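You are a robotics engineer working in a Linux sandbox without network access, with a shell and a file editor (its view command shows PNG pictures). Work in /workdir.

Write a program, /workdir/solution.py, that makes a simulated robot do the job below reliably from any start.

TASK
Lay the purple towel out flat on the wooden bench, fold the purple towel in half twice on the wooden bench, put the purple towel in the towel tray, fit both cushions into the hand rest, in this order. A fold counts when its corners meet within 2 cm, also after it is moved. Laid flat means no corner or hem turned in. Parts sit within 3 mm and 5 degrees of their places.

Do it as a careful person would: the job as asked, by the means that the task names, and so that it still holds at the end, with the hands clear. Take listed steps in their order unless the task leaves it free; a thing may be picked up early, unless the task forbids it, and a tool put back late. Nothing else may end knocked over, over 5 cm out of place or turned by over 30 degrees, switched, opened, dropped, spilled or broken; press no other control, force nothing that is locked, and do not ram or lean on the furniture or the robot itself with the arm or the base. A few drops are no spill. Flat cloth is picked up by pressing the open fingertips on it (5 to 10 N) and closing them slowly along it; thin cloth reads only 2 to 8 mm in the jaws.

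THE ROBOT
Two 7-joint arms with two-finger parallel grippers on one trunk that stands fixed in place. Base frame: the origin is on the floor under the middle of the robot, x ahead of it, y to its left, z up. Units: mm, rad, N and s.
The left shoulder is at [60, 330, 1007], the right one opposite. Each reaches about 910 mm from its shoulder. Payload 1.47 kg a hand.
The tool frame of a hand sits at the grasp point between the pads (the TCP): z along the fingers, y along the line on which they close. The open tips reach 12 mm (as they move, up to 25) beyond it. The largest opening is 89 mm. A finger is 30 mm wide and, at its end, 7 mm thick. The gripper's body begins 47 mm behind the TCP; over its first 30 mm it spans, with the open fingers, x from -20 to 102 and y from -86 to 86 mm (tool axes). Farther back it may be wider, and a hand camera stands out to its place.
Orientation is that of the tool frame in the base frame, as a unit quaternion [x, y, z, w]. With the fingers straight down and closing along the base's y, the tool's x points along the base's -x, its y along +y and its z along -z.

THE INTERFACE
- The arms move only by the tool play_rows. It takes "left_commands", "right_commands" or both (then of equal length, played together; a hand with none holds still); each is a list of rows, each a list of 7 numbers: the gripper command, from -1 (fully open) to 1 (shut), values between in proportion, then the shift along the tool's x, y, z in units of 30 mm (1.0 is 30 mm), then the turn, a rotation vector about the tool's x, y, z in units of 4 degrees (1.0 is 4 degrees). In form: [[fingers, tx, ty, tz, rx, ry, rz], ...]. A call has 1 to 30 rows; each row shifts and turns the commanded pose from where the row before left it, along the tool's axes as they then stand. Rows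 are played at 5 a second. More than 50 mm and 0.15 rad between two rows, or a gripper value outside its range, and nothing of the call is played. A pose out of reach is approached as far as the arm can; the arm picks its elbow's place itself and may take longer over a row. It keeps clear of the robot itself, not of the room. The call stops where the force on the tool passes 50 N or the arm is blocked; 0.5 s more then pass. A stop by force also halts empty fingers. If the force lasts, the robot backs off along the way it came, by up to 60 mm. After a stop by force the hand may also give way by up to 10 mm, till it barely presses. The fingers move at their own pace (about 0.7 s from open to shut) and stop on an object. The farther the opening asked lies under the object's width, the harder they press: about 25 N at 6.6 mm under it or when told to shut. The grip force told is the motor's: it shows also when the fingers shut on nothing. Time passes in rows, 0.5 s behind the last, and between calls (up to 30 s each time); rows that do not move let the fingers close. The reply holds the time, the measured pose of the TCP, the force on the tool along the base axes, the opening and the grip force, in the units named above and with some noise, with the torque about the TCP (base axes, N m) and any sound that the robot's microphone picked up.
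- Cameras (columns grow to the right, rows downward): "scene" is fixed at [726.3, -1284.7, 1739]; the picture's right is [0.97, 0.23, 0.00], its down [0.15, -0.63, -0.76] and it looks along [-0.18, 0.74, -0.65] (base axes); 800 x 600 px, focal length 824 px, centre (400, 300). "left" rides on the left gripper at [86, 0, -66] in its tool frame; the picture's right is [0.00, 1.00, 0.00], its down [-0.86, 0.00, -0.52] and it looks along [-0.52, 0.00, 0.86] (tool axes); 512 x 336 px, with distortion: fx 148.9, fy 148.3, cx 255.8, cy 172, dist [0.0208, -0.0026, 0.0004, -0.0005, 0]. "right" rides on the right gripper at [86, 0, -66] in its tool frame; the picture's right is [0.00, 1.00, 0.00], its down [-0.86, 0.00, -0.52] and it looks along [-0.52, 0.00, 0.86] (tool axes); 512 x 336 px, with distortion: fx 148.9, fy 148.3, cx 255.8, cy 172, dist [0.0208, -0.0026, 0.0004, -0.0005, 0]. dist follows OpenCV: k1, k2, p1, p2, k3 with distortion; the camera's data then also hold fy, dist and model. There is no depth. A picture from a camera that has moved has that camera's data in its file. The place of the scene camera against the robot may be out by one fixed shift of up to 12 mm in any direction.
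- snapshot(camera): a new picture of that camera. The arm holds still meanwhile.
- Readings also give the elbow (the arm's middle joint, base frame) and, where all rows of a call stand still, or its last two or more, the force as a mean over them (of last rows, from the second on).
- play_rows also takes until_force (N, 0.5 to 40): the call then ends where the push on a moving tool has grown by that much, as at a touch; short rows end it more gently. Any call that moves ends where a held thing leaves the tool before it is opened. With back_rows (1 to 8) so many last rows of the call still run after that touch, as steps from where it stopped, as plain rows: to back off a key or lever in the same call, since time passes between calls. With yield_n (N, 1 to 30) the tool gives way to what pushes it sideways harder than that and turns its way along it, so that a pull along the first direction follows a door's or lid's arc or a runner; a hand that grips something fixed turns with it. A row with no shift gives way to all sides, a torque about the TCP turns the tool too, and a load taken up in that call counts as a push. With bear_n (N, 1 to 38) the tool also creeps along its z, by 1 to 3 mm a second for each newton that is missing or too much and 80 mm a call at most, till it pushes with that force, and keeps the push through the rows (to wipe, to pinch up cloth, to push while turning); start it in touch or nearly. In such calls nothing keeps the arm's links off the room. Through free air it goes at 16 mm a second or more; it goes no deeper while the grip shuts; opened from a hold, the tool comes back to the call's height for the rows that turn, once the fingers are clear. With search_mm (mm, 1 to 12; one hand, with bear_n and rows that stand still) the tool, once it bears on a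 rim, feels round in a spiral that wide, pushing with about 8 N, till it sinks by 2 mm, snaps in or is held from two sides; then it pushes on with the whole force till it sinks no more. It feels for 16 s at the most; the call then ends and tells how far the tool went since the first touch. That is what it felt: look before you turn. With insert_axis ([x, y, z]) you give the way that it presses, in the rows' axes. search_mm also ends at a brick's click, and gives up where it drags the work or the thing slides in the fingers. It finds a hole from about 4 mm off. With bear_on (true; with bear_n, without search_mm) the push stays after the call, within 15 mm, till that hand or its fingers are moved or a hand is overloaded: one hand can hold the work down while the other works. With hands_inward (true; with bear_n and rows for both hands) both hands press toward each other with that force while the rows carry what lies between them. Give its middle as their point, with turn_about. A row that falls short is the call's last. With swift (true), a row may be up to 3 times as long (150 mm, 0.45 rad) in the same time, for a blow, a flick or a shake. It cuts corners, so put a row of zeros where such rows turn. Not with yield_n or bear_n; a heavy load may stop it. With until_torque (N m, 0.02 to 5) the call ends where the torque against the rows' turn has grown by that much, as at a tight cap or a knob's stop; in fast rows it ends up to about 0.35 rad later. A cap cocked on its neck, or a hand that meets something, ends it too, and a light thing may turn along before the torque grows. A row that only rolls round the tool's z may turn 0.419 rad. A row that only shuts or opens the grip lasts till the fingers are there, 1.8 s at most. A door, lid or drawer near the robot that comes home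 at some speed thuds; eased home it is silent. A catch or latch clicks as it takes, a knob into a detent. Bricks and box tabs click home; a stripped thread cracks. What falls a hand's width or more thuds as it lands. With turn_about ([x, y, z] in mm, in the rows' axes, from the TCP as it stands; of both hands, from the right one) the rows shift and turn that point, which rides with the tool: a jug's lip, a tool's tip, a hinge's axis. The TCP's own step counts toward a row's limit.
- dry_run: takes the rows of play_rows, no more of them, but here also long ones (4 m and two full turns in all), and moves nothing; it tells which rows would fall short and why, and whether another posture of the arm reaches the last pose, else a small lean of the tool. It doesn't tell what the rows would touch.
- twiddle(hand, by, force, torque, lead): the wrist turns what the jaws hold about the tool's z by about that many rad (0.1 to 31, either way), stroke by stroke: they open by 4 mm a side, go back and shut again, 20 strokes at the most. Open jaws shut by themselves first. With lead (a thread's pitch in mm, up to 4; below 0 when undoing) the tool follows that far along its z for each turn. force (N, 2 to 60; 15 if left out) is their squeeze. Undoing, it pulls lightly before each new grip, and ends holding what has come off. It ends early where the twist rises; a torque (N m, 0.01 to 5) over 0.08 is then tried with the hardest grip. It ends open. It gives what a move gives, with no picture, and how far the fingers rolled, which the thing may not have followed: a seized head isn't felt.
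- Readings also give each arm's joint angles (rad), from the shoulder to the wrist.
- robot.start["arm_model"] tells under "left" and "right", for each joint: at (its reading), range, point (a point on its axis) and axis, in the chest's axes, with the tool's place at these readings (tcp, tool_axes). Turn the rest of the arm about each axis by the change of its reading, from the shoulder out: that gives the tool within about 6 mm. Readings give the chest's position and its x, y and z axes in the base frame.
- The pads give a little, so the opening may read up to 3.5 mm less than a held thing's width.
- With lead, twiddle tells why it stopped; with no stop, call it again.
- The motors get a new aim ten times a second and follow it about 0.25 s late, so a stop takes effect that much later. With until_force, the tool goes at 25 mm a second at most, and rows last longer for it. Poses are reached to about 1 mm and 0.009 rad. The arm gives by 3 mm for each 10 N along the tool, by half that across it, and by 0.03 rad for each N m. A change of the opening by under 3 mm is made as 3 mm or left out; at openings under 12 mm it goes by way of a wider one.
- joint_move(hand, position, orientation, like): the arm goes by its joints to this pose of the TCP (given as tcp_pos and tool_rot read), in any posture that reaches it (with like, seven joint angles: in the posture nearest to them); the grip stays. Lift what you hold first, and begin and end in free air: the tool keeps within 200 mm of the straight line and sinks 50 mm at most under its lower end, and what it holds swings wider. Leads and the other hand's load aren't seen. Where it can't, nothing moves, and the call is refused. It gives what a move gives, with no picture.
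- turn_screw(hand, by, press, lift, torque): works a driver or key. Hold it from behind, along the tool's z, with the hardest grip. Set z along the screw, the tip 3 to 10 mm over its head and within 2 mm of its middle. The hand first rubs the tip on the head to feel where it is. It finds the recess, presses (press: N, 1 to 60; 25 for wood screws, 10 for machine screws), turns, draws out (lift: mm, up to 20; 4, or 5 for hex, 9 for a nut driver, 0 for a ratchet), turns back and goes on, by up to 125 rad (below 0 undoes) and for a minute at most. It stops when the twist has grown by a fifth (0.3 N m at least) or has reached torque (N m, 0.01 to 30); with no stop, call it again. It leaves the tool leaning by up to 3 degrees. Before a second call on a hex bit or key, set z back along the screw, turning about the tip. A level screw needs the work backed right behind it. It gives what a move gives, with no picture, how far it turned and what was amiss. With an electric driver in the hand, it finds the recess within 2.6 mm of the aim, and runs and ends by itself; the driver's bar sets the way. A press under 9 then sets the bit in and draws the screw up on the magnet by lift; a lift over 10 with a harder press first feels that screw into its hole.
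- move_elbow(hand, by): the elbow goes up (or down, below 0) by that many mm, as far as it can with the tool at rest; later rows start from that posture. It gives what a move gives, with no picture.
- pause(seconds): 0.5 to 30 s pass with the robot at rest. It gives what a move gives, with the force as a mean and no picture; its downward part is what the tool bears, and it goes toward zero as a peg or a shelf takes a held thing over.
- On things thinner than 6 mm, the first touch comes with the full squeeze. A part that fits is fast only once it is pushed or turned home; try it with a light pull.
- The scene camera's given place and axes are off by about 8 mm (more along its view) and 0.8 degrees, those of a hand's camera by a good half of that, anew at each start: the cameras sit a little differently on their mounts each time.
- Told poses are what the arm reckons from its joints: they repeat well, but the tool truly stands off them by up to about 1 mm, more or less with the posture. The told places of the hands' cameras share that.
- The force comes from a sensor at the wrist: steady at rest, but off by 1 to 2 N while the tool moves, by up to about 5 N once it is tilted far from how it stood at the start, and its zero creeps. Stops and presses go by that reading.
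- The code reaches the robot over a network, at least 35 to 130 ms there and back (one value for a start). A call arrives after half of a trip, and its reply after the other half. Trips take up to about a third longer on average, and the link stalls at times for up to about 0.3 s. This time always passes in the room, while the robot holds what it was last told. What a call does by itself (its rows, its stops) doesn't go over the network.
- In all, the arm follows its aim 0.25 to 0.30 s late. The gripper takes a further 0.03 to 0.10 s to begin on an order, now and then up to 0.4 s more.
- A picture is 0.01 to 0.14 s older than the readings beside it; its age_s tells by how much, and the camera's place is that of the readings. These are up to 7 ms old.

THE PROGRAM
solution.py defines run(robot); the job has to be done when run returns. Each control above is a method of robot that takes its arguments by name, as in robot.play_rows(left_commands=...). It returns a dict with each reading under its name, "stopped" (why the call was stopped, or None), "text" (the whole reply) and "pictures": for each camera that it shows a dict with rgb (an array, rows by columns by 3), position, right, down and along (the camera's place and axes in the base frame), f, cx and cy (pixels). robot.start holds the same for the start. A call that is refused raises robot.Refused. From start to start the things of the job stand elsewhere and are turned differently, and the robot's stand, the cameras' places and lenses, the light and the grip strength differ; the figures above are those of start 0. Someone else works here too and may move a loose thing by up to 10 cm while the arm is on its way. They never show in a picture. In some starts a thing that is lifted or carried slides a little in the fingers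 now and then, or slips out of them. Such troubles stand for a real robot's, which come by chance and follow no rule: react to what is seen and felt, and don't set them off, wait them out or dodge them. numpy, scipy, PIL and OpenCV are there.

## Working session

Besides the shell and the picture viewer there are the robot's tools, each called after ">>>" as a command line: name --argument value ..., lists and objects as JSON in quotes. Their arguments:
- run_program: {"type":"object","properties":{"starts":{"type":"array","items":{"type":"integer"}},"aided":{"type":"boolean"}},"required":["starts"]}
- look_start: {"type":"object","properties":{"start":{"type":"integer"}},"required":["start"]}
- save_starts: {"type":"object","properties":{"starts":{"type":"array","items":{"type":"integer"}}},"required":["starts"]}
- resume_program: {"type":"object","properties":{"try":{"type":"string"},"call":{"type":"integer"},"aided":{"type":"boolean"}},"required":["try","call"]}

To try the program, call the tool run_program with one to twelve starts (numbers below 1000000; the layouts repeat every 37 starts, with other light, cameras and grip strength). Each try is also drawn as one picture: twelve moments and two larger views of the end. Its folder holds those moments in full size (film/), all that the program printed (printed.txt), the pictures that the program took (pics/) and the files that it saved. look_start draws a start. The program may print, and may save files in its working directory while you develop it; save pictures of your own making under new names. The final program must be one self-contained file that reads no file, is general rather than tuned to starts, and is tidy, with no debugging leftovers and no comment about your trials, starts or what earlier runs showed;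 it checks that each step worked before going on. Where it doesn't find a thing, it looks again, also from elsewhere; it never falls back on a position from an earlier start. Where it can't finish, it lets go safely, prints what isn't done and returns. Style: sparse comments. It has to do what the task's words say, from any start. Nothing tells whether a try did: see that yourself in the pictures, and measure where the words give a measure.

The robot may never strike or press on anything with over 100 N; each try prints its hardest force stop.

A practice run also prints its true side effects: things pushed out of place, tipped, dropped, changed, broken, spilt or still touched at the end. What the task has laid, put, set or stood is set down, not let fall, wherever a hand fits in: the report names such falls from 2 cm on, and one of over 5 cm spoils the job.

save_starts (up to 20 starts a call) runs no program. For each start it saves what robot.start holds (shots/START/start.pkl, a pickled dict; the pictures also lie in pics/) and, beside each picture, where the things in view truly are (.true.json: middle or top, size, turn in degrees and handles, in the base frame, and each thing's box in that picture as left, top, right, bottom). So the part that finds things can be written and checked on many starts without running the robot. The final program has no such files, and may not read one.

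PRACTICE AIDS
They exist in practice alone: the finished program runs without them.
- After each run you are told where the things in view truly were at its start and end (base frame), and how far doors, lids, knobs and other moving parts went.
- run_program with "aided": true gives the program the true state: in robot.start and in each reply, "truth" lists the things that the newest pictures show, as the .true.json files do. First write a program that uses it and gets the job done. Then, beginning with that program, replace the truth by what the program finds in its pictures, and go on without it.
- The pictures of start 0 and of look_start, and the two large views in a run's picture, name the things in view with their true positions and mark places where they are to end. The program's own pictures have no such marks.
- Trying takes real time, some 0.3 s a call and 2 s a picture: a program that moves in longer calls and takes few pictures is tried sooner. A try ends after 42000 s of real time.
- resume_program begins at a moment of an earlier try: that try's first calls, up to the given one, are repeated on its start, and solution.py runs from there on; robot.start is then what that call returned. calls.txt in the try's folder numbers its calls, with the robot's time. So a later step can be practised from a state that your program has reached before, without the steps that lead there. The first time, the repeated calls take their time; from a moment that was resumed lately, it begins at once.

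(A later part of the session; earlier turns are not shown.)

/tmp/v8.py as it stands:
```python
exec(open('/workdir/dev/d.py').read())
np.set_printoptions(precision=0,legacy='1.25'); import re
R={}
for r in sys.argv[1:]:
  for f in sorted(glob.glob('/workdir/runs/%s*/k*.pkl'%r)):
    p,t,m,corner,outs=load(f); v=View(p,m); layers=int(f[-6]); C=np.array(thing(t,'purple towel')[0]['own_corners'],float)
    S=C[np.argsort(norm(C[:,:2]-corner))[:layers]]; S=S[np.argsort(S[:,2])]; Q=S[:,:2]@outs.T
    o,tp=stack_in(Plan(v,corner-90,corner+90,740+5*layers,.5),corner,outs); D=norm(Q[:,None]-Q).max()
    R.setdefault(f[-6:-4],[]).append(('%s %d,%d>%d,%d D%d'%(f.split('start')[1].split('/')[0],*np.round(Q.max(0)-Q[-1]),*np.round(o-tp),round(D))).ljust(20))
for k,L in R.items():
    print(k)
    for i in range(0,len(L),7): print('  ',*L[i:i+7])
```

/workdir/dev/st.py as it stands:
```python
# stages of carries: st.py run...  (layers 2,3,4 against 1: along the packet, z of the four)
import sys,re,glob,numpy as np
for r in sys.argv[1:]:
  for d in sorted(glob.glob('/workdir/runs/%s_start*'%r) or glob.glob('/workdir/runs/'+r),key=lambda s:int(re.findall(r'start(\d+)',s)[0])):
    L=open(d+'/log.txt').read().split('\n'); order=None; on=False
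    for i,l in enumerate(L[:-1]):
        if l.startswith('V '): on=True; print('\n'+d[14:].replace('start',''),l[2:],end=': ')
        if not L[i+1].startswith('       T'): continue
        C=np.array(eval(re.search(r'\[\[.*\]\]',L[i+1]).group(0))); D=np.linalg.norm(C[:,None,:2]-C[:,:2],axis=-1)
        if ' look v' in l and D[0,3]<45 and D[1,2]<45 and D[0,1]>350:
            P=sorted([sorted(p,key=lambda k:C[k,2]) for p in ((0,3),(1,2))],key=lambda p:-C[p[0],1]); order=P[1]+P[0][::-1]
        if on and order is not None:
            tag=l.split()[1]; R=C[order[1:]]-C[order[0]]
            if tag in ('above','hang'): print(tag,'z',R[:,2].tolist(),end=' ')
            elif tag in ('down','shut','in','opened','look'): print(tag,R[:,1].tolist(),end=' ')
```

>>> run_program --starts '[0,3,6,10,15,17,28,33,54,63,71,14]' --aided true

```text
start 0: the program ran to its end; ended at 280 s after 148 calls; force stops 0; side effects: none; picture: runs/060_start0/film.png
truly, at the start (base frame, mm): purple towel middle [491.0, 141.0, 762.0], its own corners [[407.0, 194.0, 743.0], [494.0, 86.0, 743.0], [607.0, 109.0, 743.0], [438.0, 219.0, 755.0]], 26% lying open; wooden bench top [730.0, -145.0, 740.0], turned 90.0 degrees; mani tray top [500.0, -501.0, 744.0], turned -94.0 degrees; hand rest middle [845.0, -401.0, 769.0], turned -79.0 degrees; cushion middle [708.0, -434.0, 756.0], turned -70.0 degrees; cushion middle [711.0, -568.0, 756.0], turned -34.0 degrees; towel tray middle [500.0, -501.0, 751.0], turned -94.0 degrees
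truly, at the end (base frame, mm): purple towel middle [494.0, -491.0, 758.0], its own corners [[404.0, -425.0, 747.0], [421.0, -429.0, 769.0], [398.0, -421.0, 761.0], [402.0, -421.0, 752.0]], 25% lying open; wooden bench top [730.0, -145.0, 740.0], turned 90.0 degrees; mani tray top [500.0, -501.0, 744.0], turned -94.0 degrees; hand rest middle [845.0, -401.0, 769.0], turned -79.0 degrees; cushion middle [708.0, -434.0, 756.0], turned -70.0 degrees; cushion middle [711.0, -568.0, 756.0], turned -34.0 degrees; towel tray middle [500.0, -501.0, 751.0], turned -94.0 degrees
Stopped (once): the towel is not folded twice and in its tray, and the cushions are not both in the hand rest.

start 3: the program ran to its end; ended at 183 s after 106 calls; force stops 0; side effects: none; picture: runs/060_start3/film.png
truly, at the start (base frame, mm): purple towel middle [473.0, 315.0, 763.0], its own corners [[389.0, 372.0, 743.0], [473.0, 262.0, 743.0], [588.0, 283.0, 743.0], [430.0, 395.0, 749.0]], 25% lying open; wooden bench top [630.0, -45.0, 740.0], turned 90.0 degrees; mani tray top [404.0, -390.0, 744.0], turned -93.0 degrees; hand rest middle [698.0, -374.0, 769.0], turned -96.0 degrees; cushion middle [597.0, -315.0, 756.0], turned -84.0 degrees; cushion middle [589.0, -460.0, 756.0], turned -90.0 degrees; towel tray middle [404.0, -390.0, 751.0], turned -93.0 degrees
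truly, at the end (base frame, mm): purple towel middle [475.0, -74.0, 753.0], its own corners [[406.0, -172.0, 752.0], [403.0, -162.0, 748.0], [401.0, -152.0, 743.0], [408.0, -153.0, 771.0]], 27% lying open; wooden bench top [630.0, -45.0, 740.0], turned 90.0 degrees; mani tray top [404.0, -390.0, 744.0], turned -93.0 degrees; hand rest middle [698.0, -374.0, 769.0], turned -96.0 degrees; cushion middle [597.0, -315.0, 756.0], turned -84.0 degrees; cushion middle [589.0, -460.0, 756.0], turned -90.0 degrees; towel tray middle [404.0, -390.0, 751.0], turned -93.0 degrees
Stopped (time): the towel is not folded twice and in its tray, and the cushions are not both in the hand rest.

start 6: the program ran to its end; ended at 234 s after 129 calls; force stops 0; side effects: none; picture: runs/060_start6/film.png
truly, at the start (base frame, mm): purple towel middle [505.0, 283.0, 761.0], its own corners [[425.0, 347.0, 743.0], [492.0, 228.0, 743.0], [610.0, 222.0, 743.0], [519.0, 432.0, 743.0]], 29% lying open; wooden bench top [730.0, -95.0, 740.0], turned 90.0 degrees; mani tray top [504.0, -473.0, 744.0], turned -92.0 degrees; hand rest middle [846.0, -408.0, 769.0], turned 37.0 degrees; cushion middle [692.0, -368.0, 756.0], turned -80.0 degrees; cushion middle [693.0, -515.0, 756.0], turned -84.0 degrees; towel tray middle [504.0, -473.0, 751.0], turned -92.0 degrees
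truly, at the end (base frame, mm): purple towel middle [499.0, -467.0, 758.0], its own corners [[400.0, -400.0, 760.0], [405.0, -400.0, 754.0], [413.0, -396.0, 747.0], [418.0, -411.0, 765.0]], 24% lying open; wooden bench top [730.0, -95.0, 740.0], turned 90.0 degrees; mani tray top [504.0, -473.0, 744.0], turned -92.0 degrees; hand rest middle [846.0, -408.0, 769.0], turned 37.0 degrees; cushion middle [692.0, -368.0, 756.0], turned -80.0 degrees; cushion middle [693.0, -515.0, 756.0], turned -84.0 degrees; towel tray middle [504.0, -473.0, 751.0], turned -92.0 degrees
Stopped (once): the towel is not folded twice and in its tray, and the cushions are not both in the hand rest.

start 10: the program ran to its end; ended at 188 s after 93 calls; force stops 0; side effects: none; picture: runs/060_start10/film.png
truly, at the start (base frame, mm): purple towel middle [433.0, 198.0, 763.0], its own corners [[352.0, 258.0, 743.0], [432.0, 145.0, 743.0], [546.0, 176.0, 746.0], [390.0, 277.0, 750.0]], 25% lying open; wooden bench top [680.0, -145.0, 740.0], turned 90.0 degrees; mani tray top [466.0, -504.0, 744.0], turned -90.0 degrees; hand rest middle [757.0, -530.0, 769.0], turned -100.0 degrees; cushion middle [653.0, -440.0, 756.0], turned -87.0 degrees; cushion middle [655.0, -569.0, 756.0], turned -87.0 degrees; towel tray middle [466.0, -504.0, 751.0], turned -90.0 degrees
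truly, at the end (base frame, mm): purple towel middle [439.0, 42.0, 752.0], its own corners [[472.0, 55.0, 743.0], [469.0, -176.0, 755.0], [554.0, -19.0, 745.0], [443.0, 273.0, 743.0]], 49% lying open; wooden bench top [680.0, -145.0, 740.0], turned 90.0 degrees; mani tray top [466.0, -504.0, 744.0], turned -90.0 degrees; hand rest middle [757.0, -530.0, 769.0], turned -100.0 degrees; cushion middle [653.0, -440.0, 756.0], turned -87.0 degrees; cushion middle [655.0, -569.0, 756.0], turned -87.0 degrees; towel tray middle [466.0, -504.0, 751.0], turned -90.0 degrees
Stopped (time): the towel is not folded twice and in its tray, and the cushions are not both in the hand rest.

start 15: the program ran to its end; ended at 251 s after 136 calls; force stops 0; side effects: none; picture: runs/060_start15/film.png
truly, at the start (base frame, mm): purple towel middle [414.0, 284.0, 762.0], its own corners [[361.0, 370.0, 743.0], [388.0, 232.0, 743.0], [500.0, 198.0, 743.0], [403.0, 375.0, 752.0]], 25% lying open; wooden bench top [630.0, -145.0, 740.0], turned 90.0 degrees; mani tray top [387.0, -527.0, 744.0], turned -91.0 degrees; hand rest middle [746.0, -396.0, 769.0], turned 129.0 degrees; cushion middle [586.0, -427.0, 756.0], turned -103.0 degrees; cushion middle [630.0, -599.0, 756.0], turned -65.0 degrees; towel tray middle [387.0, -527.0, 751.0], turned -91.0 degrees
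truly, at the end (base frame, mm): purple towel middle [383.0, -529.0, 758.0], its own corners [[291.0, -454.0, 759.0], [300.0, -455.0, 753.0], [300.0, -454.0, 747.0], [306.0, -460.0, 764.0]], 25% lying open; wooden bench top [630.0, -145.0, 740.0], turned 90.0 degrees; mani tray top [387.0, -527.0, 744.0], turned -91.0 degrees; hand rest middle [746.0, -396.0, 769.0], turned 129.0 degrees; cushion middle [586.0, -427.0, 756.0], turned -103.0 degrees; cushion middle [630.0, -599.0, 756.0], turned -65.0 degrees; towel tray middle [387.0, -527.0, 751.0], turned -91.0 degrees

start 17: the program ran to its end; ended at 242 s after 129 calls; force stops 0; side effects: none; picture: runs/060_start17/film.png
truly, at the start (base frame, mm): purple towel middle [458.0, 207.0, 762.0], its own corners [[377.0, 268.0, 743.0], [456.0, 155.0, 743.0], [568.0, 192.0, 743.0], [422.0, 286.0, 756.0]], 25% lying open; wooden bench top [630.0, -145.0, 740.0], turned 90.0 degrees; mani tray top [407.0, -512.0, 744.0], turned -95.0 degrees; hand rest middle [740.0, -446.0, 769.0], turned -137.0 degrees; cushion middle [595.0, -430.0, 756.0], turned -90.0 degrees; cushion middle [595.0, -550.0, 756.0], turned -90.0 degrees; towel tray middle [407.0, -512.0, 751.0], turned -95.0 degrees
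truly, at the end (base frame, mm): purple towel middle [398.0, -504.0, 758.0], its own corners [[305.0, -437.0, 760.0], [307.0, -440.0, 754.0], [314.0, -421.0, 750.0], [321.0, -443.0, 767.0]], 25% lying open; wooden bench top [630.0, -145.0, 740.0], turned 90.0 degrees; mani tray top [407.0, -512.0, 744.0], turned -95.0 degrees; hand rest middle [740.0, -446.0, 769.0], turned -137.0 degrees; cushion middle [595.0, -430.0, 756.0], turned -90.0 degrees; cushion middle [595.0, -550.0, 756.0], turned -90.0 degrees; towel tray middle [407.0, -512.0, 751.0], turned -95.0 degrees
Stopped (once): the towel is not folded twice and in its tray, and the cushions are not both in the hand rest.

start 28: the program ran to its end; ended at 193 s after 105 calls; force stops 0; side effects: none; picture: runs/060_start28/film.png
truly, at the start (base frame, mm): purple towel middle [476.0, 199.0, 762.0], its own corners [[392.0, 253.0, 743.0], [479.0, 146.0, 743.0], [592.0, 173.0, 744.0], [424.0, 276.0, 750.0]], 25% lying open; wooden bench top [630.0, -145.0, 740.0], turned 90.0 degrees; mani tray top [378.0, -513.0, 744.0], turned -93.0 degrees; hand rest middle [742.0, -401.0, 769.0], turned -107.0 degrees; cushion middle [599.0, -429.0, 756.0], turned -105.0 degrees; cushion middle [610.0, -576.0, 756.0], turned -52.0 degrees; towel tray middle [378.0, -513.0, 751.0], turned -93.0 degrees
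truly, at the end (base frame, mm): purple towel middle [476.0, -67.0, 753.0], its own corners [[406.0, -161.0, 756.0], [413.0, -161.0, 750.0], [411.0, -152.0, 744.0], [418.0, -146.0, 787.0]], 26% lying open; wooden bench top [630.0, -145.0, 740.0], turned 90.0 degrees; mani tray top [378.0, -513.0, 744.0], turned -93.0 degrees; hand rest middle [742.0, -401.0, 769.0], turned -107.0 degrees; cushion middle [599.0, -429.0, 756.0], turned -105.0 degrees; cushion middle [610.0, -576.0, 756.0], turned -52.0 degrees; towel tray middle [378.0, -513.0, 751.0], turned -93.0 degrees
Stopped (time): the towel is not folded twice and in its tray, and the cushions are not both in the hand rest.

start 33: the program ran to its end; ended at 250 s after 138 calls; force stops 0; side effects: none; picture: runs/060_start33/film.png
truly, at the start (base frame, mm): purple towel middle [500.0, 375.0, 762.0], its own corners [[429.0, 444.0, 743.0], [489.0, 320.0, 743.0], [604.0, 308.0, 743.0], [468.0, 460.0, 748.0]], 26% lying open; wooden bench top [730.0, 5.0, 740.0], turned 90.0 degrees; mani tray top [506.0, -354.0, 744.0], turned -92.0 degrees; hand rest middle [838.0, -376.0, 769.0], turned 74.0 degrees; cushion middle [725.0, -272.0, 756.0], turned -95.0 degrees; cushion middle [719.0, -387.0, 756.0], turned -82.0 degrees; towel tray middle [506.0, -354.0, 751.0], turned -92.0 degrees
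truly, at the end (base frame, mm): purple towel middle [503.0, -342.0, 758.0], its own corners [[410.0, -269.0, 762.0], [411.0, -272.0, 756.0], [417.0, -270.0, 748.0], [421.0, -282.0, 768.0]], 25% lying open; wooden bench top [730.0, 5.0, 740.0], turned 90.0 degrees; mani tray top [506.0, -354.0, 744.0], turned -92.0 degrees; hand rest middle [838.0, -376.0, 769.0], turned 74.0 degrees; cushion middle [725.0, -272.0, 756.0], turned -95.0 degrees; cushion middle [719.0, -387.0, 756.0], turned -82.0 degrees; towel tray middle [506.0, -354.0, 751.0], turned -92.0 degrees
Stopped (once): the towel is not folded twice and in its tray, and the cushions are not both in the hand rest.

start 54: the program ran to its end; ended at 180 s after 92 calls; force stops 0; side effects: none; picture: runs/060_start54/film.png
truly, at the start (base frame, mm): purple towel middle [458.0, 207.0, 762.0], its own corners [[377.0, 268.0, 743.0], [456.0, 155.0, 743.0], [568.0, 192.0, 743.0], [422.0, 286.0, 756.0]], 25% lying open; wooden bench top [630.0, -145.0, 740.0], turned 90.0 degrees; mani tray top [407.0, -512.0, 744.0], turned -95.0 degrees; hand rest middle [740.0, -446.0, 769.0], turned -137.0 degrees; cushion middle [595.0, -430.0, 756.0], turned -90.0 degrees; cushion middle [595.0, -550.0, 756.0], turned -90.0 degrees; towel tray middle [407.0, -512.0, 751.0], turned -95.0 degrees
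truly, at the end (base frame, mm): purple towel middle [465.0, 41.0, 749.0], its own corners [[448.0, 55.0, 743.0], [465.0, -191.0, 751.0], [483.0, -79.0, 743.0], [441.0, 245.0, 749.0]], 60% lying open; wooden bench top [630.0, -145.0, 740.0], turned 90.0 degrees; mani tray top [407.0, -512.0, 744.0], turned -95.0 degrees; hand rest middle [740.0, -446.0, 769.0], turned -137.0 degrees; cushion middle [595.0, -430.0, 756.0], turned -90.0 degrees; cushion middle [595.0, -550.0, 756.0], turned -90.0 degrees; towel tray middle [407.0, -512.0, 751.0], turned -95.0 degrees
Stopped (time): the towel is not folded twice and in its tray, and the cushions are not both in the hand rest.

start 63: the program ran to its end; ended at 189 s after 95 calls; force stops 0; side effects: none; picture: runs/060_start63/film.png
truly, at the start (base frame, mm): purple towel middle [491.0, 193.0, 762.0], its own corners [[408.0, 249.0, 743.0], [491.0, 139.0, 743.0], [605.0, 165.0, 744.0], [443.0, 268.0, 759.0]], 25% lying open; wooden bench top [680.0, -145.0, 740.0], turned 90.0 degrees; mani tray top [452.0, -517.0, 744.0], turned -91.0 degrees; hand rest middle [769.0, -447.0, 769.0], turned -94.0 degrees; cushion middle [644.0, -380.0, 756.0], turned 89.0 degrees; cushion middle [664.0, -575.0, 756.0], turned -77.0 degrees; towel tray middle [452.0, -517.0, 751.0], turned -91.0 degrees
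truly, at the end (base frame, mm): purple towel middle [444.0, 30.0, 751.0], its own corners [[449.0, 56.0, 743.0], [471.0, -190.0, 749.0], [509.0, -112.0, 743.0], [439.0, 264.0, 743.0]], 44% lying open; wooden bench top [680.0, -145.0, 740.0], turned 90.0 degrees; mani tray top [452.0, -517.0, 744.0], turned -91.0 degrees; hand rest middle [769.0, -447.0, 769.0], turned -94.0 degrees; cushion middle [644.0, -380.0, 756.0], turned 89.0 degrees; cushion middle [664.0, -575.0, 756.0], turned -77.0 degrees; towel tray middle [452.0, -517.0, 751.0], turned -91.0 degrees
Stopped (time): the towel is not folded twice and in its tray, and the cushions are not both in the hand rest.

start 71: the program ran to its end; ended at 238 s after 128 calls; force stops 0; side effects: none; picture: runs/060_start71/film.png
truly, at the start (base frame, mm): purple towel middle [449.0, 349.0, 762.0], its own corners [[384.0, 421.0, 743.0], [432.0, 295.0, 743.0], [554.0, 284.0, 746.0], [462.0, 498.0, 743.0]], 28% lying open; wooden bench top [730.0, 5.0, 740.0], turned 90.0 degrees; mani tray top [485.0, -363.0, 744.0], turned -87.0 degrees; hand rest middle [838.0, -241.0, 769.0], turned 43.0 degrees; cushion middle [681.0, -250.0, 756.0], turned -109.0 degrees; cushion middle [713.0, -420.0, 756.0], turned -83.0 degrees; towel tray middle [485.0, -363.0, 751.0], turned -87.0 degrees
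truly, at the end (base frame, mm): purple towel middle [482.0, -349.0, 758.0], its own corners [[374.0, -300.0, 759.0], [377.0, -303.0, 753.0], [385.0, -300.0, 747.0], [396.0, -302.0, 768.0]], 25% lying open; wooden bench top [730.0, 5.0, 740.0], turned 90.0 degrees; mani tray top [485.0, -363.0, 744.0], turned -87.0 degrees; hand rest middle [838.0, -241.0, 769.0], turned 43.0 degrees; cushion middle [681.0, -250.0, 756.0], turned -109.0 degrees; cushion middle [713.0, -420.0, 756.0], turned -83.0 degrees; towel tray middle [485.0, -363.0, 751.0], turned -87.0 degrees
Stopped (once): the towel is not folded twice and in its tray, and the cushions are not both in the hand rest.

start 14: the program ran to its end; ended at 257 s after 138 calls; force stops 0; side effects: none; picture: runs/060_start14/film.png
truly, at the start (base frame, mm): purple towel middle [378.0, 256.0, 762.0], its own corners [[298.0, 318.0, 743.0], [369.0, 201.0, 743.0], [487.0, 198.0, 743.0], [379.0, 408.0, 743.0]], 28% lying open; wooden bench top [630.0, -45.0, 740.0], turned 90.0 degrees; mani tray top [405.0, -377.0, 744.0], turned -85.0 degrees; hand rest middle [704.0, -359.0, 769.0], turned 92.0 degrees; cushion middle [597.0, -290.0, 756.0], turned -93.0 degrees; cushion middle [600.0, -450.0, 756.0], turned -86.0 degrees; towel tray middle [405.0, -377.0, 751.0], turned -85.0 degrees
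truly, at the end (base frame, mm): purple towel middle [401.0, -377.0, 759.0], its own corners [[292.0, -331.0, 760.0], [303.0, -330.0, 753.0], [301.0, -320.0, 747.0], [310.0, -326.0, 768.0]], 25% lying open; wooden bench top [630.0, -45.0, 740.0], turned 90.0 degrees; mani tray top [405.0, -377.0, 744.0], turned -85.0 degrees; hand rest middle [704.0, -359.0, 769.0], turned 92.0 degrees; cushion middle [597.0, -290.0, 756.0], turned -93.0 degrees; cushion middle [600.0, -450.0, 756.0], turned -86.0 degrees; towel tray middle [405.0, -377.0, 751.0], turned -85.0 degrees
Stopped (once): the towel is not folded twice and in its tray, and the cushions are not both in the hand rest.
```

```bash
cd /workdir && python3 /tmp/st.py 060; python3 /tmp/st2.py 060; python3 /tmp/v8.py 060 | sed -n '/^4l/,$p'; for d in runs/060_start*; do echo $d $(grep -a 'check right 4\|spoilt' $d/log.txt | cut -c1-60); done
```

```text
060  0 | -2  9-14/  7 -5 -5 |  1  6-20/  6 -3  5 |  3  7-20/  4  2  5 |  3  4-24/  4 -1 -3 |24 None 
060  6 |  6  6 -7/ -1  0-15 |  5  6-24/ -3  3  4 |  6  8-19/ -5  3  6 |  7  5-20/ -6 -1 -7 |21 None 
060 14 |  5  7-16/ -1  1  3 |  5  8-18/ -2  2  7 |  0 11-19/ -3  7 14 | -2  9-19/-10  1  6 |20 None 
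060 15 |  5  9 -8/ -1  3-10 |  4 11-15/ -0  1 -4 |  0 11-19/  3  3  6 | -1  8-15/  0  1 -5 |16 None 
060 17 |  9  2 -6/ -3  4-14 |  6  4-12/ -5  3 -2 | -1  6-14/-17  6  9 |  1  3-17/-20  2 -1 |23 None 
060 33 |  4  4-10/ -2  1-10 |  4  5-19/ -3  2  2 |  6  4-16/ -2  6  0 |  6  2-16/ -2  3-10 |19 None 
060 71 |  6  7-10/ -2  0-10 |  6  6-21/ -3  2 10 |  7  8-20/ -3  8  8 |  8  3-22/ -3  3 -1 |22 None 
060  0 | -2/  7 -5 -5 | -1/  6 -2 -6 |  1/  6 -3  5 |  2/  7 -2  5 |  3/  4  2  5 |  3/  3 -1 -3 |  3/  4 -1 -3 |24 None 
060  6 |  6/ -1  0-15 |  7/ -3  1-12 |  5/ -3  3  4 |  6/ -2  4  5 |  6/ -5  3  6 |  7/ -6 -1 -7 |  7/ -6 -1 -7 |21 None 
060 14 |  5/ -1  1  3 |  6/ -1  2  3 |  5/ -2  2  7 |  5/ -3  5  9 |  0/ -3  7 14 | -2/-11  2  3 | -2/-10  1  6 |20 None 
060 15 |  5/ -1  3-10 |  5/  0  2 -9 |  4/ -0  1 -4 |  4/  1  4 -0 |  0/  3  3  6 | -1/  0  2 -5 | -1/  0  1 -5 |16 None 
060 17 |  9/ -3  4-14 |  9/ -4  4-11 |  6/ -5  3 -2 |  5/-14  6  3 | -1/-17  6  9 |  1/-20  4 -1 |  1/-20  2 -1 |23 None 
060 33 |  4/ -2  1-10 |  5/ -2  3 -8 |  4/ -3  2  2 |  5/ -1  5  1 |  6/ -2  6  0 |  5/ -3  4 -9 |  6/ -2  3-10 |19 None 
060 71 |  6/ -2  0-10 |  6/ -3  2 -6 |  6/ -3  2 10 |  6/ -1  7  6 |  7/ -3  8  8 |  8/ -3  3 -1 |  8/ -3  3 -1 |22 None 
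4l
   0 14,10>16,2 D15     14 16,0>18,0 D16     15 9,9>14,0 D14      17 6,14>12,8 D15     28 15,12>20,0 D19    3 19,7>25,2 D20      33 10,11>15,8 D14   
   6 7,16>13,14 D17     71 11,12>13,8 D14   
4r
   0 23,7>24,8 D24      14 19,4>19,4 D20     14 18,7>18,5 D19     15 15,6>17,2 D16     15 15,6>16,3 D16     17 16,21>16,20 D23   33 14,13>15,12 D19  
   33 11,13>13,14 D17   6 18,15>18,16 D21    71 22,3>21,6 D22    
runs/060_start0 __pycache__ dev pics runs shots solution.py src start0 view check right 4 [24. 8.5] 19.5
runs/060_start10 __pycache__ dev pics runs shots solution.py src start0 view spoilt 0
runs/060_start14 __pycache__ dev pics runs shots solution.py src start0 view check right 4 [19. 4.5] 16.5 __pycache__ dev pics runs shots solution.py src start0 view check right 4 [17.5 5. ] 16.0
runs/060_start15 __pycache__ dev pics runs shots solution.py src start0 view check right 4 [17. 2.] 16.0 __pycache__ dev pics runs shots solution.py src start0 view check right 4 [16.5 3. ] 16.0
runs/060_start17 __pycache__ dev pics runs shots solution.py src start0 view check right 4 [16. 20.5] 13.0
runs/060_start28 __pycache__ dev pics runs shots solution.py src start0 view spoilt 1
runs/060_start3 __pycache__ dev pics runs shots solution.py src start0 view spoilt 1
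runs/060_start33 __pycache__ dev pics runs shots solution.py src start0 view check right 4 [15. 12.] 13.0 __pycache__ dev pics runs shots solution.py src start0 view check right 4 [13. 13.5] 0.0
runs/060_start54 __pycache__ dev pics runs shots solution.py src start0 view spoilt 0
runs/060_start6 __pycache__ dev pics runs shots solution.py src start0 view check right 4 [18. 15.5] 16.0
runs/060_start63 __pycache__ dev pics runs shots solution.py src start0 view spoilt 0
runs/060_start71 __pycache__ dev pics runs shots solution.py src start0 view check right 4 [21. 6.5] 18.0
```

```bash
cd /workdir && cat /tmp/v8.py; python3 /tmp/v8.py 060 | sed -n '1,/^4l/p';  python3 /tmp/v8.py 042 | sed -n '1,/^4r/p'; python3 /tmp/v8.py 043 | sed -n '1,/^4r/p'; for s in 10 54 63; do echo == $s; grep -a -B22 'spoilt' runs/060_start$s/log.txt | cut -c1-170 | grep -av '^\* raise'; done
```

```text
exec(open('/workdir/dev/d.py').read())
np.set_printoptions(precision=0,legacy='1.25'); import re
R={}
for r in sys.argv[1:]:
  for f in sorted(glob.glob('/workdir/runs/%s*/k*.pkl'%r)):
    p,t,m,corner,outs=load(f); v=View(p,m); layers=int(f[-6]); C=np.array(thing(t,'purple towel')[0]['own_corners'],float)
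    S=C[np.argsort(norm(C[:,:2]-corner))[:layers]]; S=S[np.argsort(S[:,2])]; Q=S[:,:2]@outs.T
    o,tp=stack_in(Plan(v,corner-90,corner+90,740+5*layers,.5),corner,outs); D=norm(Q[:,None]-Q).max()
    R.setdefault(f[-6:-4],[]).append(('%s %d,%d>%d,%d D%d'%(f.split('start')[1].split('/')[0],*np.round(Q.max(0)-Q[-1]),*np.round(o-tp),round(D))).ljust(20))
for k,L in R.items():
    print(k)
    for i in range(0,len(L),7): print('  ',*L[i:i+7])
2l
   0 3,0>3,0 D4         10 0,19>0,0 D20      14 9,0>0,2 D9        15 6,0>0,0 D9        17 13,0>0,0 D20      28 9,0>0,0 D14       3 6,0>0,0 D9        
   33 6,0>0,0 D12       54 16,0>0,0 D23      6 6,0>0,0 D13        63 16,0>0,0 D32      71 9,0>0,0 D13      
2r
   0 3,0>0,0 D8         14 0,3>0,2 D6        15 0,2>0,1 D4        17 0,5>0,2 D9        28 0,1>0,0 D9        3 0,3>0,1 D10        33 0,4>0,1 D6       
   54 0,11>0,10 D18     6 0,2>0,0 D7         71 0,4>0,0 D7       
4l
2l
   1 12,0>12,0 D16      11 10,0>0,0 D16      12 5,0>0,0 D9        13 9,0>10,0 D10      14 12,1>12,6 D12     16 0,9>0,0 D13       2 11,0>0,0 D19      
   4 21,1>20,4 D21      5 13,0>14,2 D13      7 11,5>0,8 D12       8 11,0>9,0 D15       9 9,0>0,0 D11       
2r
   1 0,3>0,4 D9         11 0,3>0,2 D11       12 0,3>0,6 D8        13 0,0>0,0 D7        14 0,6>0,5 D7        16 0,3>0,2 D11       2 0,2>0,2 D13       
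   5 0,0>0,0 D8         7 0,5>0,0 D6         8 0,2>0,1 D10        9 0,5>0,6 D9        
4l
   1 0,1>15,0 D20       11 1,11>6,6 D15      12 10,6>16,0 D15     13 19,5>18,4 D25     14 3,1>6,0 D8        16 9,2>14,0 D16      2 9,12>12,8 D16     
   5 14,5>27,0 D26      7 5,1>12,0 D14       8 9,6>12,0 D15       9 7,7>0,1 D12       
4r
2l
   1 12,0>12,0 D16      12 0,17>0,0 D20      14 7,0>0,0 D8        18 5,0>6,0 D8        19 10,0>0,0 D11      20 5,0>0,0 D9        21 10,0>0,0 D15     
   23 12,0>0,0 D18      24 5,0>0,0 D8        7 0,27>0,0 D28       9 18,0>14,0 D18     
2r
   1 0,2>0,0 D8         14 0,5>0,2 D5        18 0,2>0,2 D4        19 0,4>0,2 D8        20 0,2>0,0 D4        21 0,6>0,3 D7        23 0,6>0,4 D9       
   24 0,0>0,0 D3        9 0,0>0,0 D5        
4l
   1 7,9>10,0 D12       14 13,5>14,1 D14     18 15,5>14,1 D16     19 18,0>22,0 D19     20 20,6>26,2 D21     21 8,6>17,2 D14      23 5,10>12,1 D11    
   24 11,5>14,2 D17     9 11,6>12,4 D13     
4r
== 10
       T [[700, 231, 750], [702, -156, 746], [427, -158, 746], [430, 235, 750]] open 1.00 top 751
* sides [403.1 279.5 400.1 278.6] 5.5 1.02
* force 7
[61] press t=134.1 wall=791 l [690.8 219.1 766.4  88.7   0.1  -0.2] sw18 F[-1.1  0.   7.8] w47.6 g2 r [ 690.3 -144.1  766.4  -90.5   -0.2   -0.1] sw6 F[-1.3 -1.8  6.4] w4
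       T [[701, 232, 749], [702, -155, 746], [427, -158, 746], [430, 235, 750]] open 1.00 top 751
[64] shut t=136.7 wall=821 l [670.1 219.  768.3  88.7   0.5  -0.3] sw17 F[0.4 0.3 7.4] w5.6 g17 r [ 670.8 -143.1  767.8  -90.6    0.3    0.3] sw6 F[ 1.2 -0.3  6.8] w3.2 g
       T [[672, 227, 753], [672, -139, 755], [431, -159, 746], [432, 235, 750]] open 0.96 top 770
* lean 22
[67] down t=140.7 wall=870 l [454.9 222.4 779.1  88.9  21.8  -0.6] sw6 F[ 0.4 -3.   1.3] w5.6 g17 r [ 455.1 -144.4  777.1  -90.    21.3   -0.2] sw3 F[ 1.   1.2 -0.1] w3.2
       T [[462, 230, 766], [461, -140, 766], [431, -159, 746], [420, 230, 750]] open 0.49 top 780
* mate {'left': array([419.5, 230.6]), 'right': array([ 431.2, -160. ])} [array([ -9.8, -11.5]), array([ -4.2, -10.9])]
[70] down t=142.2 wall=892 l [451.3 211.7 781.2  89.4  21.6  -0. ] sw5 F[ 0.  -1.9  0.2] w5.6 g17 r [ 454.8 -154.2  782.5  -90.5   22.3   -0.2] sw3 F[1.4 0.8 0. ] w3.2 g2
       T [[458, 219, 768], [460, -150, 771], [430, -159, 746], [422, 231, 751]] open 0.49 top 785
* mate {'left': array([419.8, 232.1]), 'right': array([ 430.1, -160. ])} [array([0.3, 0.6]), array([-1.1,  0.6])]
[73] drawn t=143.2 wall=907 l [448.7 213.  782.3  88.9  22.3  -0.5] sw5 F[ 0.  -2.2  0.7] w5.6 g17 r [ 452.2 -153.   782.2  -90.3   21.9   -0.2] sw3 F[0.1 0.8 0.4] w3.2 g
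       T [[456, 220, 769], [458, -149, 771], [430, -159, 746], [421, 231, 751]] open 0.49 top 785
[74] opened t=145.2 wall=926 l [426.7 213.  789.3  88.8  22.   -0.1] sw3 F[0.4 0.  0.6] w55.2 g0 r [ 430.4 -153.9  788.6  -90.2   22.3    0. ] sw2 F[ 0.7 -0.8  0.2] w54.3
       T [[405, 218, 779], [430, -157, 755], [430, -159, 745], [420, 230, 750]] open 0.51 top 779
[75] released t=147.0 wall=937 l [418.9 213.8 864.5  89.   -0.1  -0.4] sw1 F[ 0.2 -0.1  0.3] w55.2 g0 r [ 422.7 -154.   864.3  -90.3    0.     0.2] sw0 F[ 0.3 -0.4  0.1] 
       T [[399, 223, 745], [430, -157, 755], [430, -159, 745], [418, 231, 748]] open 0.51 top 759
* check left 2 [0. 0.] [-7.5 18. ]
* spoilt 0
== 54
* sides [402.2 283.  397.4 273.1] 4.3 1.01
* force 7
[59] press t=127.8 wall=819 l [704.3 217.3 766.1  88.5  -0.2  -0.2] sw19 F[-2.1  1.   6.3] w47.6 g1 r [ 694.  -144.7  766.2  -90.1   -0.3    0.2] sw7 F[-1.8 -0.8  6.5] w4
       T [[714, 231, 743], [701, -158, 743], [424, -155, 746], [448, 236, 750]] open 0.99 top 750
[62] shut t=130.3 wall=852 l [684.1 216.5 767.9  88.9  -0.   -0.2] sw18 F[-0.9 -0.2  7.9] w4.4 g28 r [ 672.8 -144.5  768.5  -90.2    0.1   -0.2] sw7 F[-0.2 -1.   6.8] w3.
       T [[685, 230, 746], [675, -154, 742], [426, -155, 746], [451, 237, 750]] open 0.93 top 759
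* lean 22
[65] down t=134.2 wall=907 l [475.8 222.5 776.   88.4  21.6  -0.5] sw5 F[-0.4 -1.9  0.1] w4.4 g28 r [ 455.2 -143.   777.7  -90.4   21.8    0. ] sw3 F[0.4 1.8 0.4] w3.2 g2
       T [[485, 236, 756], [467, -152, 753], [418, -153, 746], [455, 238, 750]] open 0.52 top 768
* mate {'left': array([450.6, 234. ]), 'right': array([ 419. , -156.7])} [array([ -0.4, -10.9]), array([-14.3, -10.4])]
[68] down t=135.7 wall=928 l [478.1 211.2 782.9  88.8  22.2  -0.5] sw5 F[-0.1 -2.   2.6] w4.4 g28 r [ 442.1 -153.3  781.5  -90.7   21.9   -0.1] sw3 F[-0.3  1.5  0.2] w3.2
       T [[487, 224, 763], [454, -162, 757], [419, -155, 747], [454, 236, 751]] open 0.51 top 775
* mate {'left': array([450., 234.]), 'right': array([ 419.9, -157.8])} [array([-0.6, -0.3]), array([ 0.9, -0.5])]
[71] drawn t=136.7 wall=943 l [477.1 210.  782.4  88.8  22.2  -0.5] sw5 F[-0.8 -2.1  2.7] w4.4 g28 r [ 442.8 -154.8  781.7  -90.1   21.9   -0.3] sw3 F[-0.2  1.8  0.4] w3.
       T [[486, 223, 763], [455, -164, 757], [420, -155, 747], [454, 236, 751]] open 0.51 top 775
[72] opened t=138.8 wall=963 l [454.2 211.4 787.5  88.3  21.9  -0.4] sw4 F[-0.1  0.4  0. ] w54.7 g0 r [ 420.9 -153.7  788.6  -90.6   22.2   -0.3] sw2 F[-0.1 -0.3 -0.3] w5
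       T [[439, 219, 761], [431, -171, 756], [420, -157, 747], [453, 233, 750]] open 0.52 top 762
[73] released t=141.2 wall=974 l [446.6 212.3 862.9  88.5  -0.   -0.3] sw1 F[-0.2  0.  -0.2] w54.7 g0 r [ 412.9 -154.9  862.3  -90.3   -0.1    0.1] sw0 F[-0.3  0.  -0.5] 
       T [[436, 218, 756], [431, -171, 756], [420, -157, 747], [453, 233, 750]] open 0.52 top 762
* check left 2 [0. 0.] [-17.  14.]
* check right 2 [ 0.  10.5] [17. -1.]
* spoilt 0
== 63
       T [[709, 230, 747], [699, -157, 744], [422, -158, 743], [440, 239, 744]] open 1.00 top 749
* sides [402.6 279.8 395.  274.3] 4.8 1.01
* force 7
[62] press t=135.3 wall=788 l [699.7 216.8 766.5  88.1   0.1   0.1] sw18 F[-1.3  0.4  5.1] w47.6 g2 r [ 687.5 -141.3  766.5  -90.4    0.2   -0.1] sw7 F[-0.7 -0.3  5.4] w4
       T [[709, 230, 749], [699, -157, 746], [422, -158, 743], [440, 239, 744]] open 1.00 top 749
[65] shut t=137.9 wall=816 l [678.8 217.6 768.   88.2   0.6  -0. ] sw17 F[-0.1 -0.3  6.5] w4.8 g28 r [ 667.6 -140.4  768.   -90.2    0.5   -0. ] sw6 F[1.4 0.6 6.9] w4.8 g
       T [[681, 229, 750], [668, -157, 746], [425, -158, 743], [440, 239, 744]] open 0.95 top 760
* lean 22
[68] down t=141.9 wall=871 l [468.2 223.5 778.7  88.1  21.4  -1.1] sw5 F[ 0.1 -4.   0.8] w4.4 g28 r [ 450.  -140.1  777.1  -90.    21.3    0.2] sw3 F[ 0.4  3.5 -0.2] w4.8
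       T [[476, 234, 762], [459, -156, 758], [425, -158, 743], [428, 234, 744]] open 0.49 top 772
* mate {'left': array([428. , 234.5]), 'right': array([ 424.2, -158.6])} [array([-14.1, -11. ]), array([ -6.6, -12. ])]
[71] down t=143.4 wall=894 l [456.4 213.4 782.1  88.   21.8  -0.8] sw5 F[-0.1 -5.   0.3] w4.4 g28 r [ 447.3 -152.   782.8  -90.5   22.    -0.4] sw3 F[-0.5  3.7 -0.5] w4.8
       T [[465, 224, 766], [456, -169, 764], [422, -159, 743], [428, 235, 744]] open 0.48 top 777
* mate {'left': array([428.4, 234.9]), 'right': array([ 421.7, -160. ])} [array([ 0.2, -0.8]), array([-2.5, -0.7])]
[74] drawn t=144.4 wall=910 l [456.4 212.1 782.3  88.3  22.3  -0.6] sw5 F[-0.3 -4.9  0.7] w4.4 g28 r [ 444.2 -152.9  782.4  -90.3   21.9    0. ] sw3 F[ 0.5  4.3 -0.4] w4.
       T [[465, 223, 766], [453, -170, 763], [422, -159, 743], [428, 235, 744]] open 0.48 top 776
[75] opened t=147.2 wall=934 l [436.3 215.2 787.4  88.3  22.1  -0.4] sw3 F[-0.1 -1.   0.1] w55.2 g0 r [ 424.  -156.2  788.3  -90.3   22.1   -0.3] sw2 F[ 0.  -0.1  0.1] w5
       T [[414, 202, 785], [417, -170, 751], [421, -159, 743], [429, 235, 744]] open 0.52 top 785
[76] released t=149.6 wall=946 l [428.6 214.8 862.7  88.4   0.2  -0.2] sw1 F[ 0.4 -0.2 -0.2] w55.2 g0 r [ 415.4 -155.9  861.9  -90.     0.4   -0.2] sw0 F[ 0.1 -0.1 -0.3] 
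       T [[401, 220, 746], [417, -170, 751], [421, -159, 743], [429, 235, 744]] open 0.52 top 759
* check left 2 [0. 0.] [-13.  24.]
* spoilt 0
```

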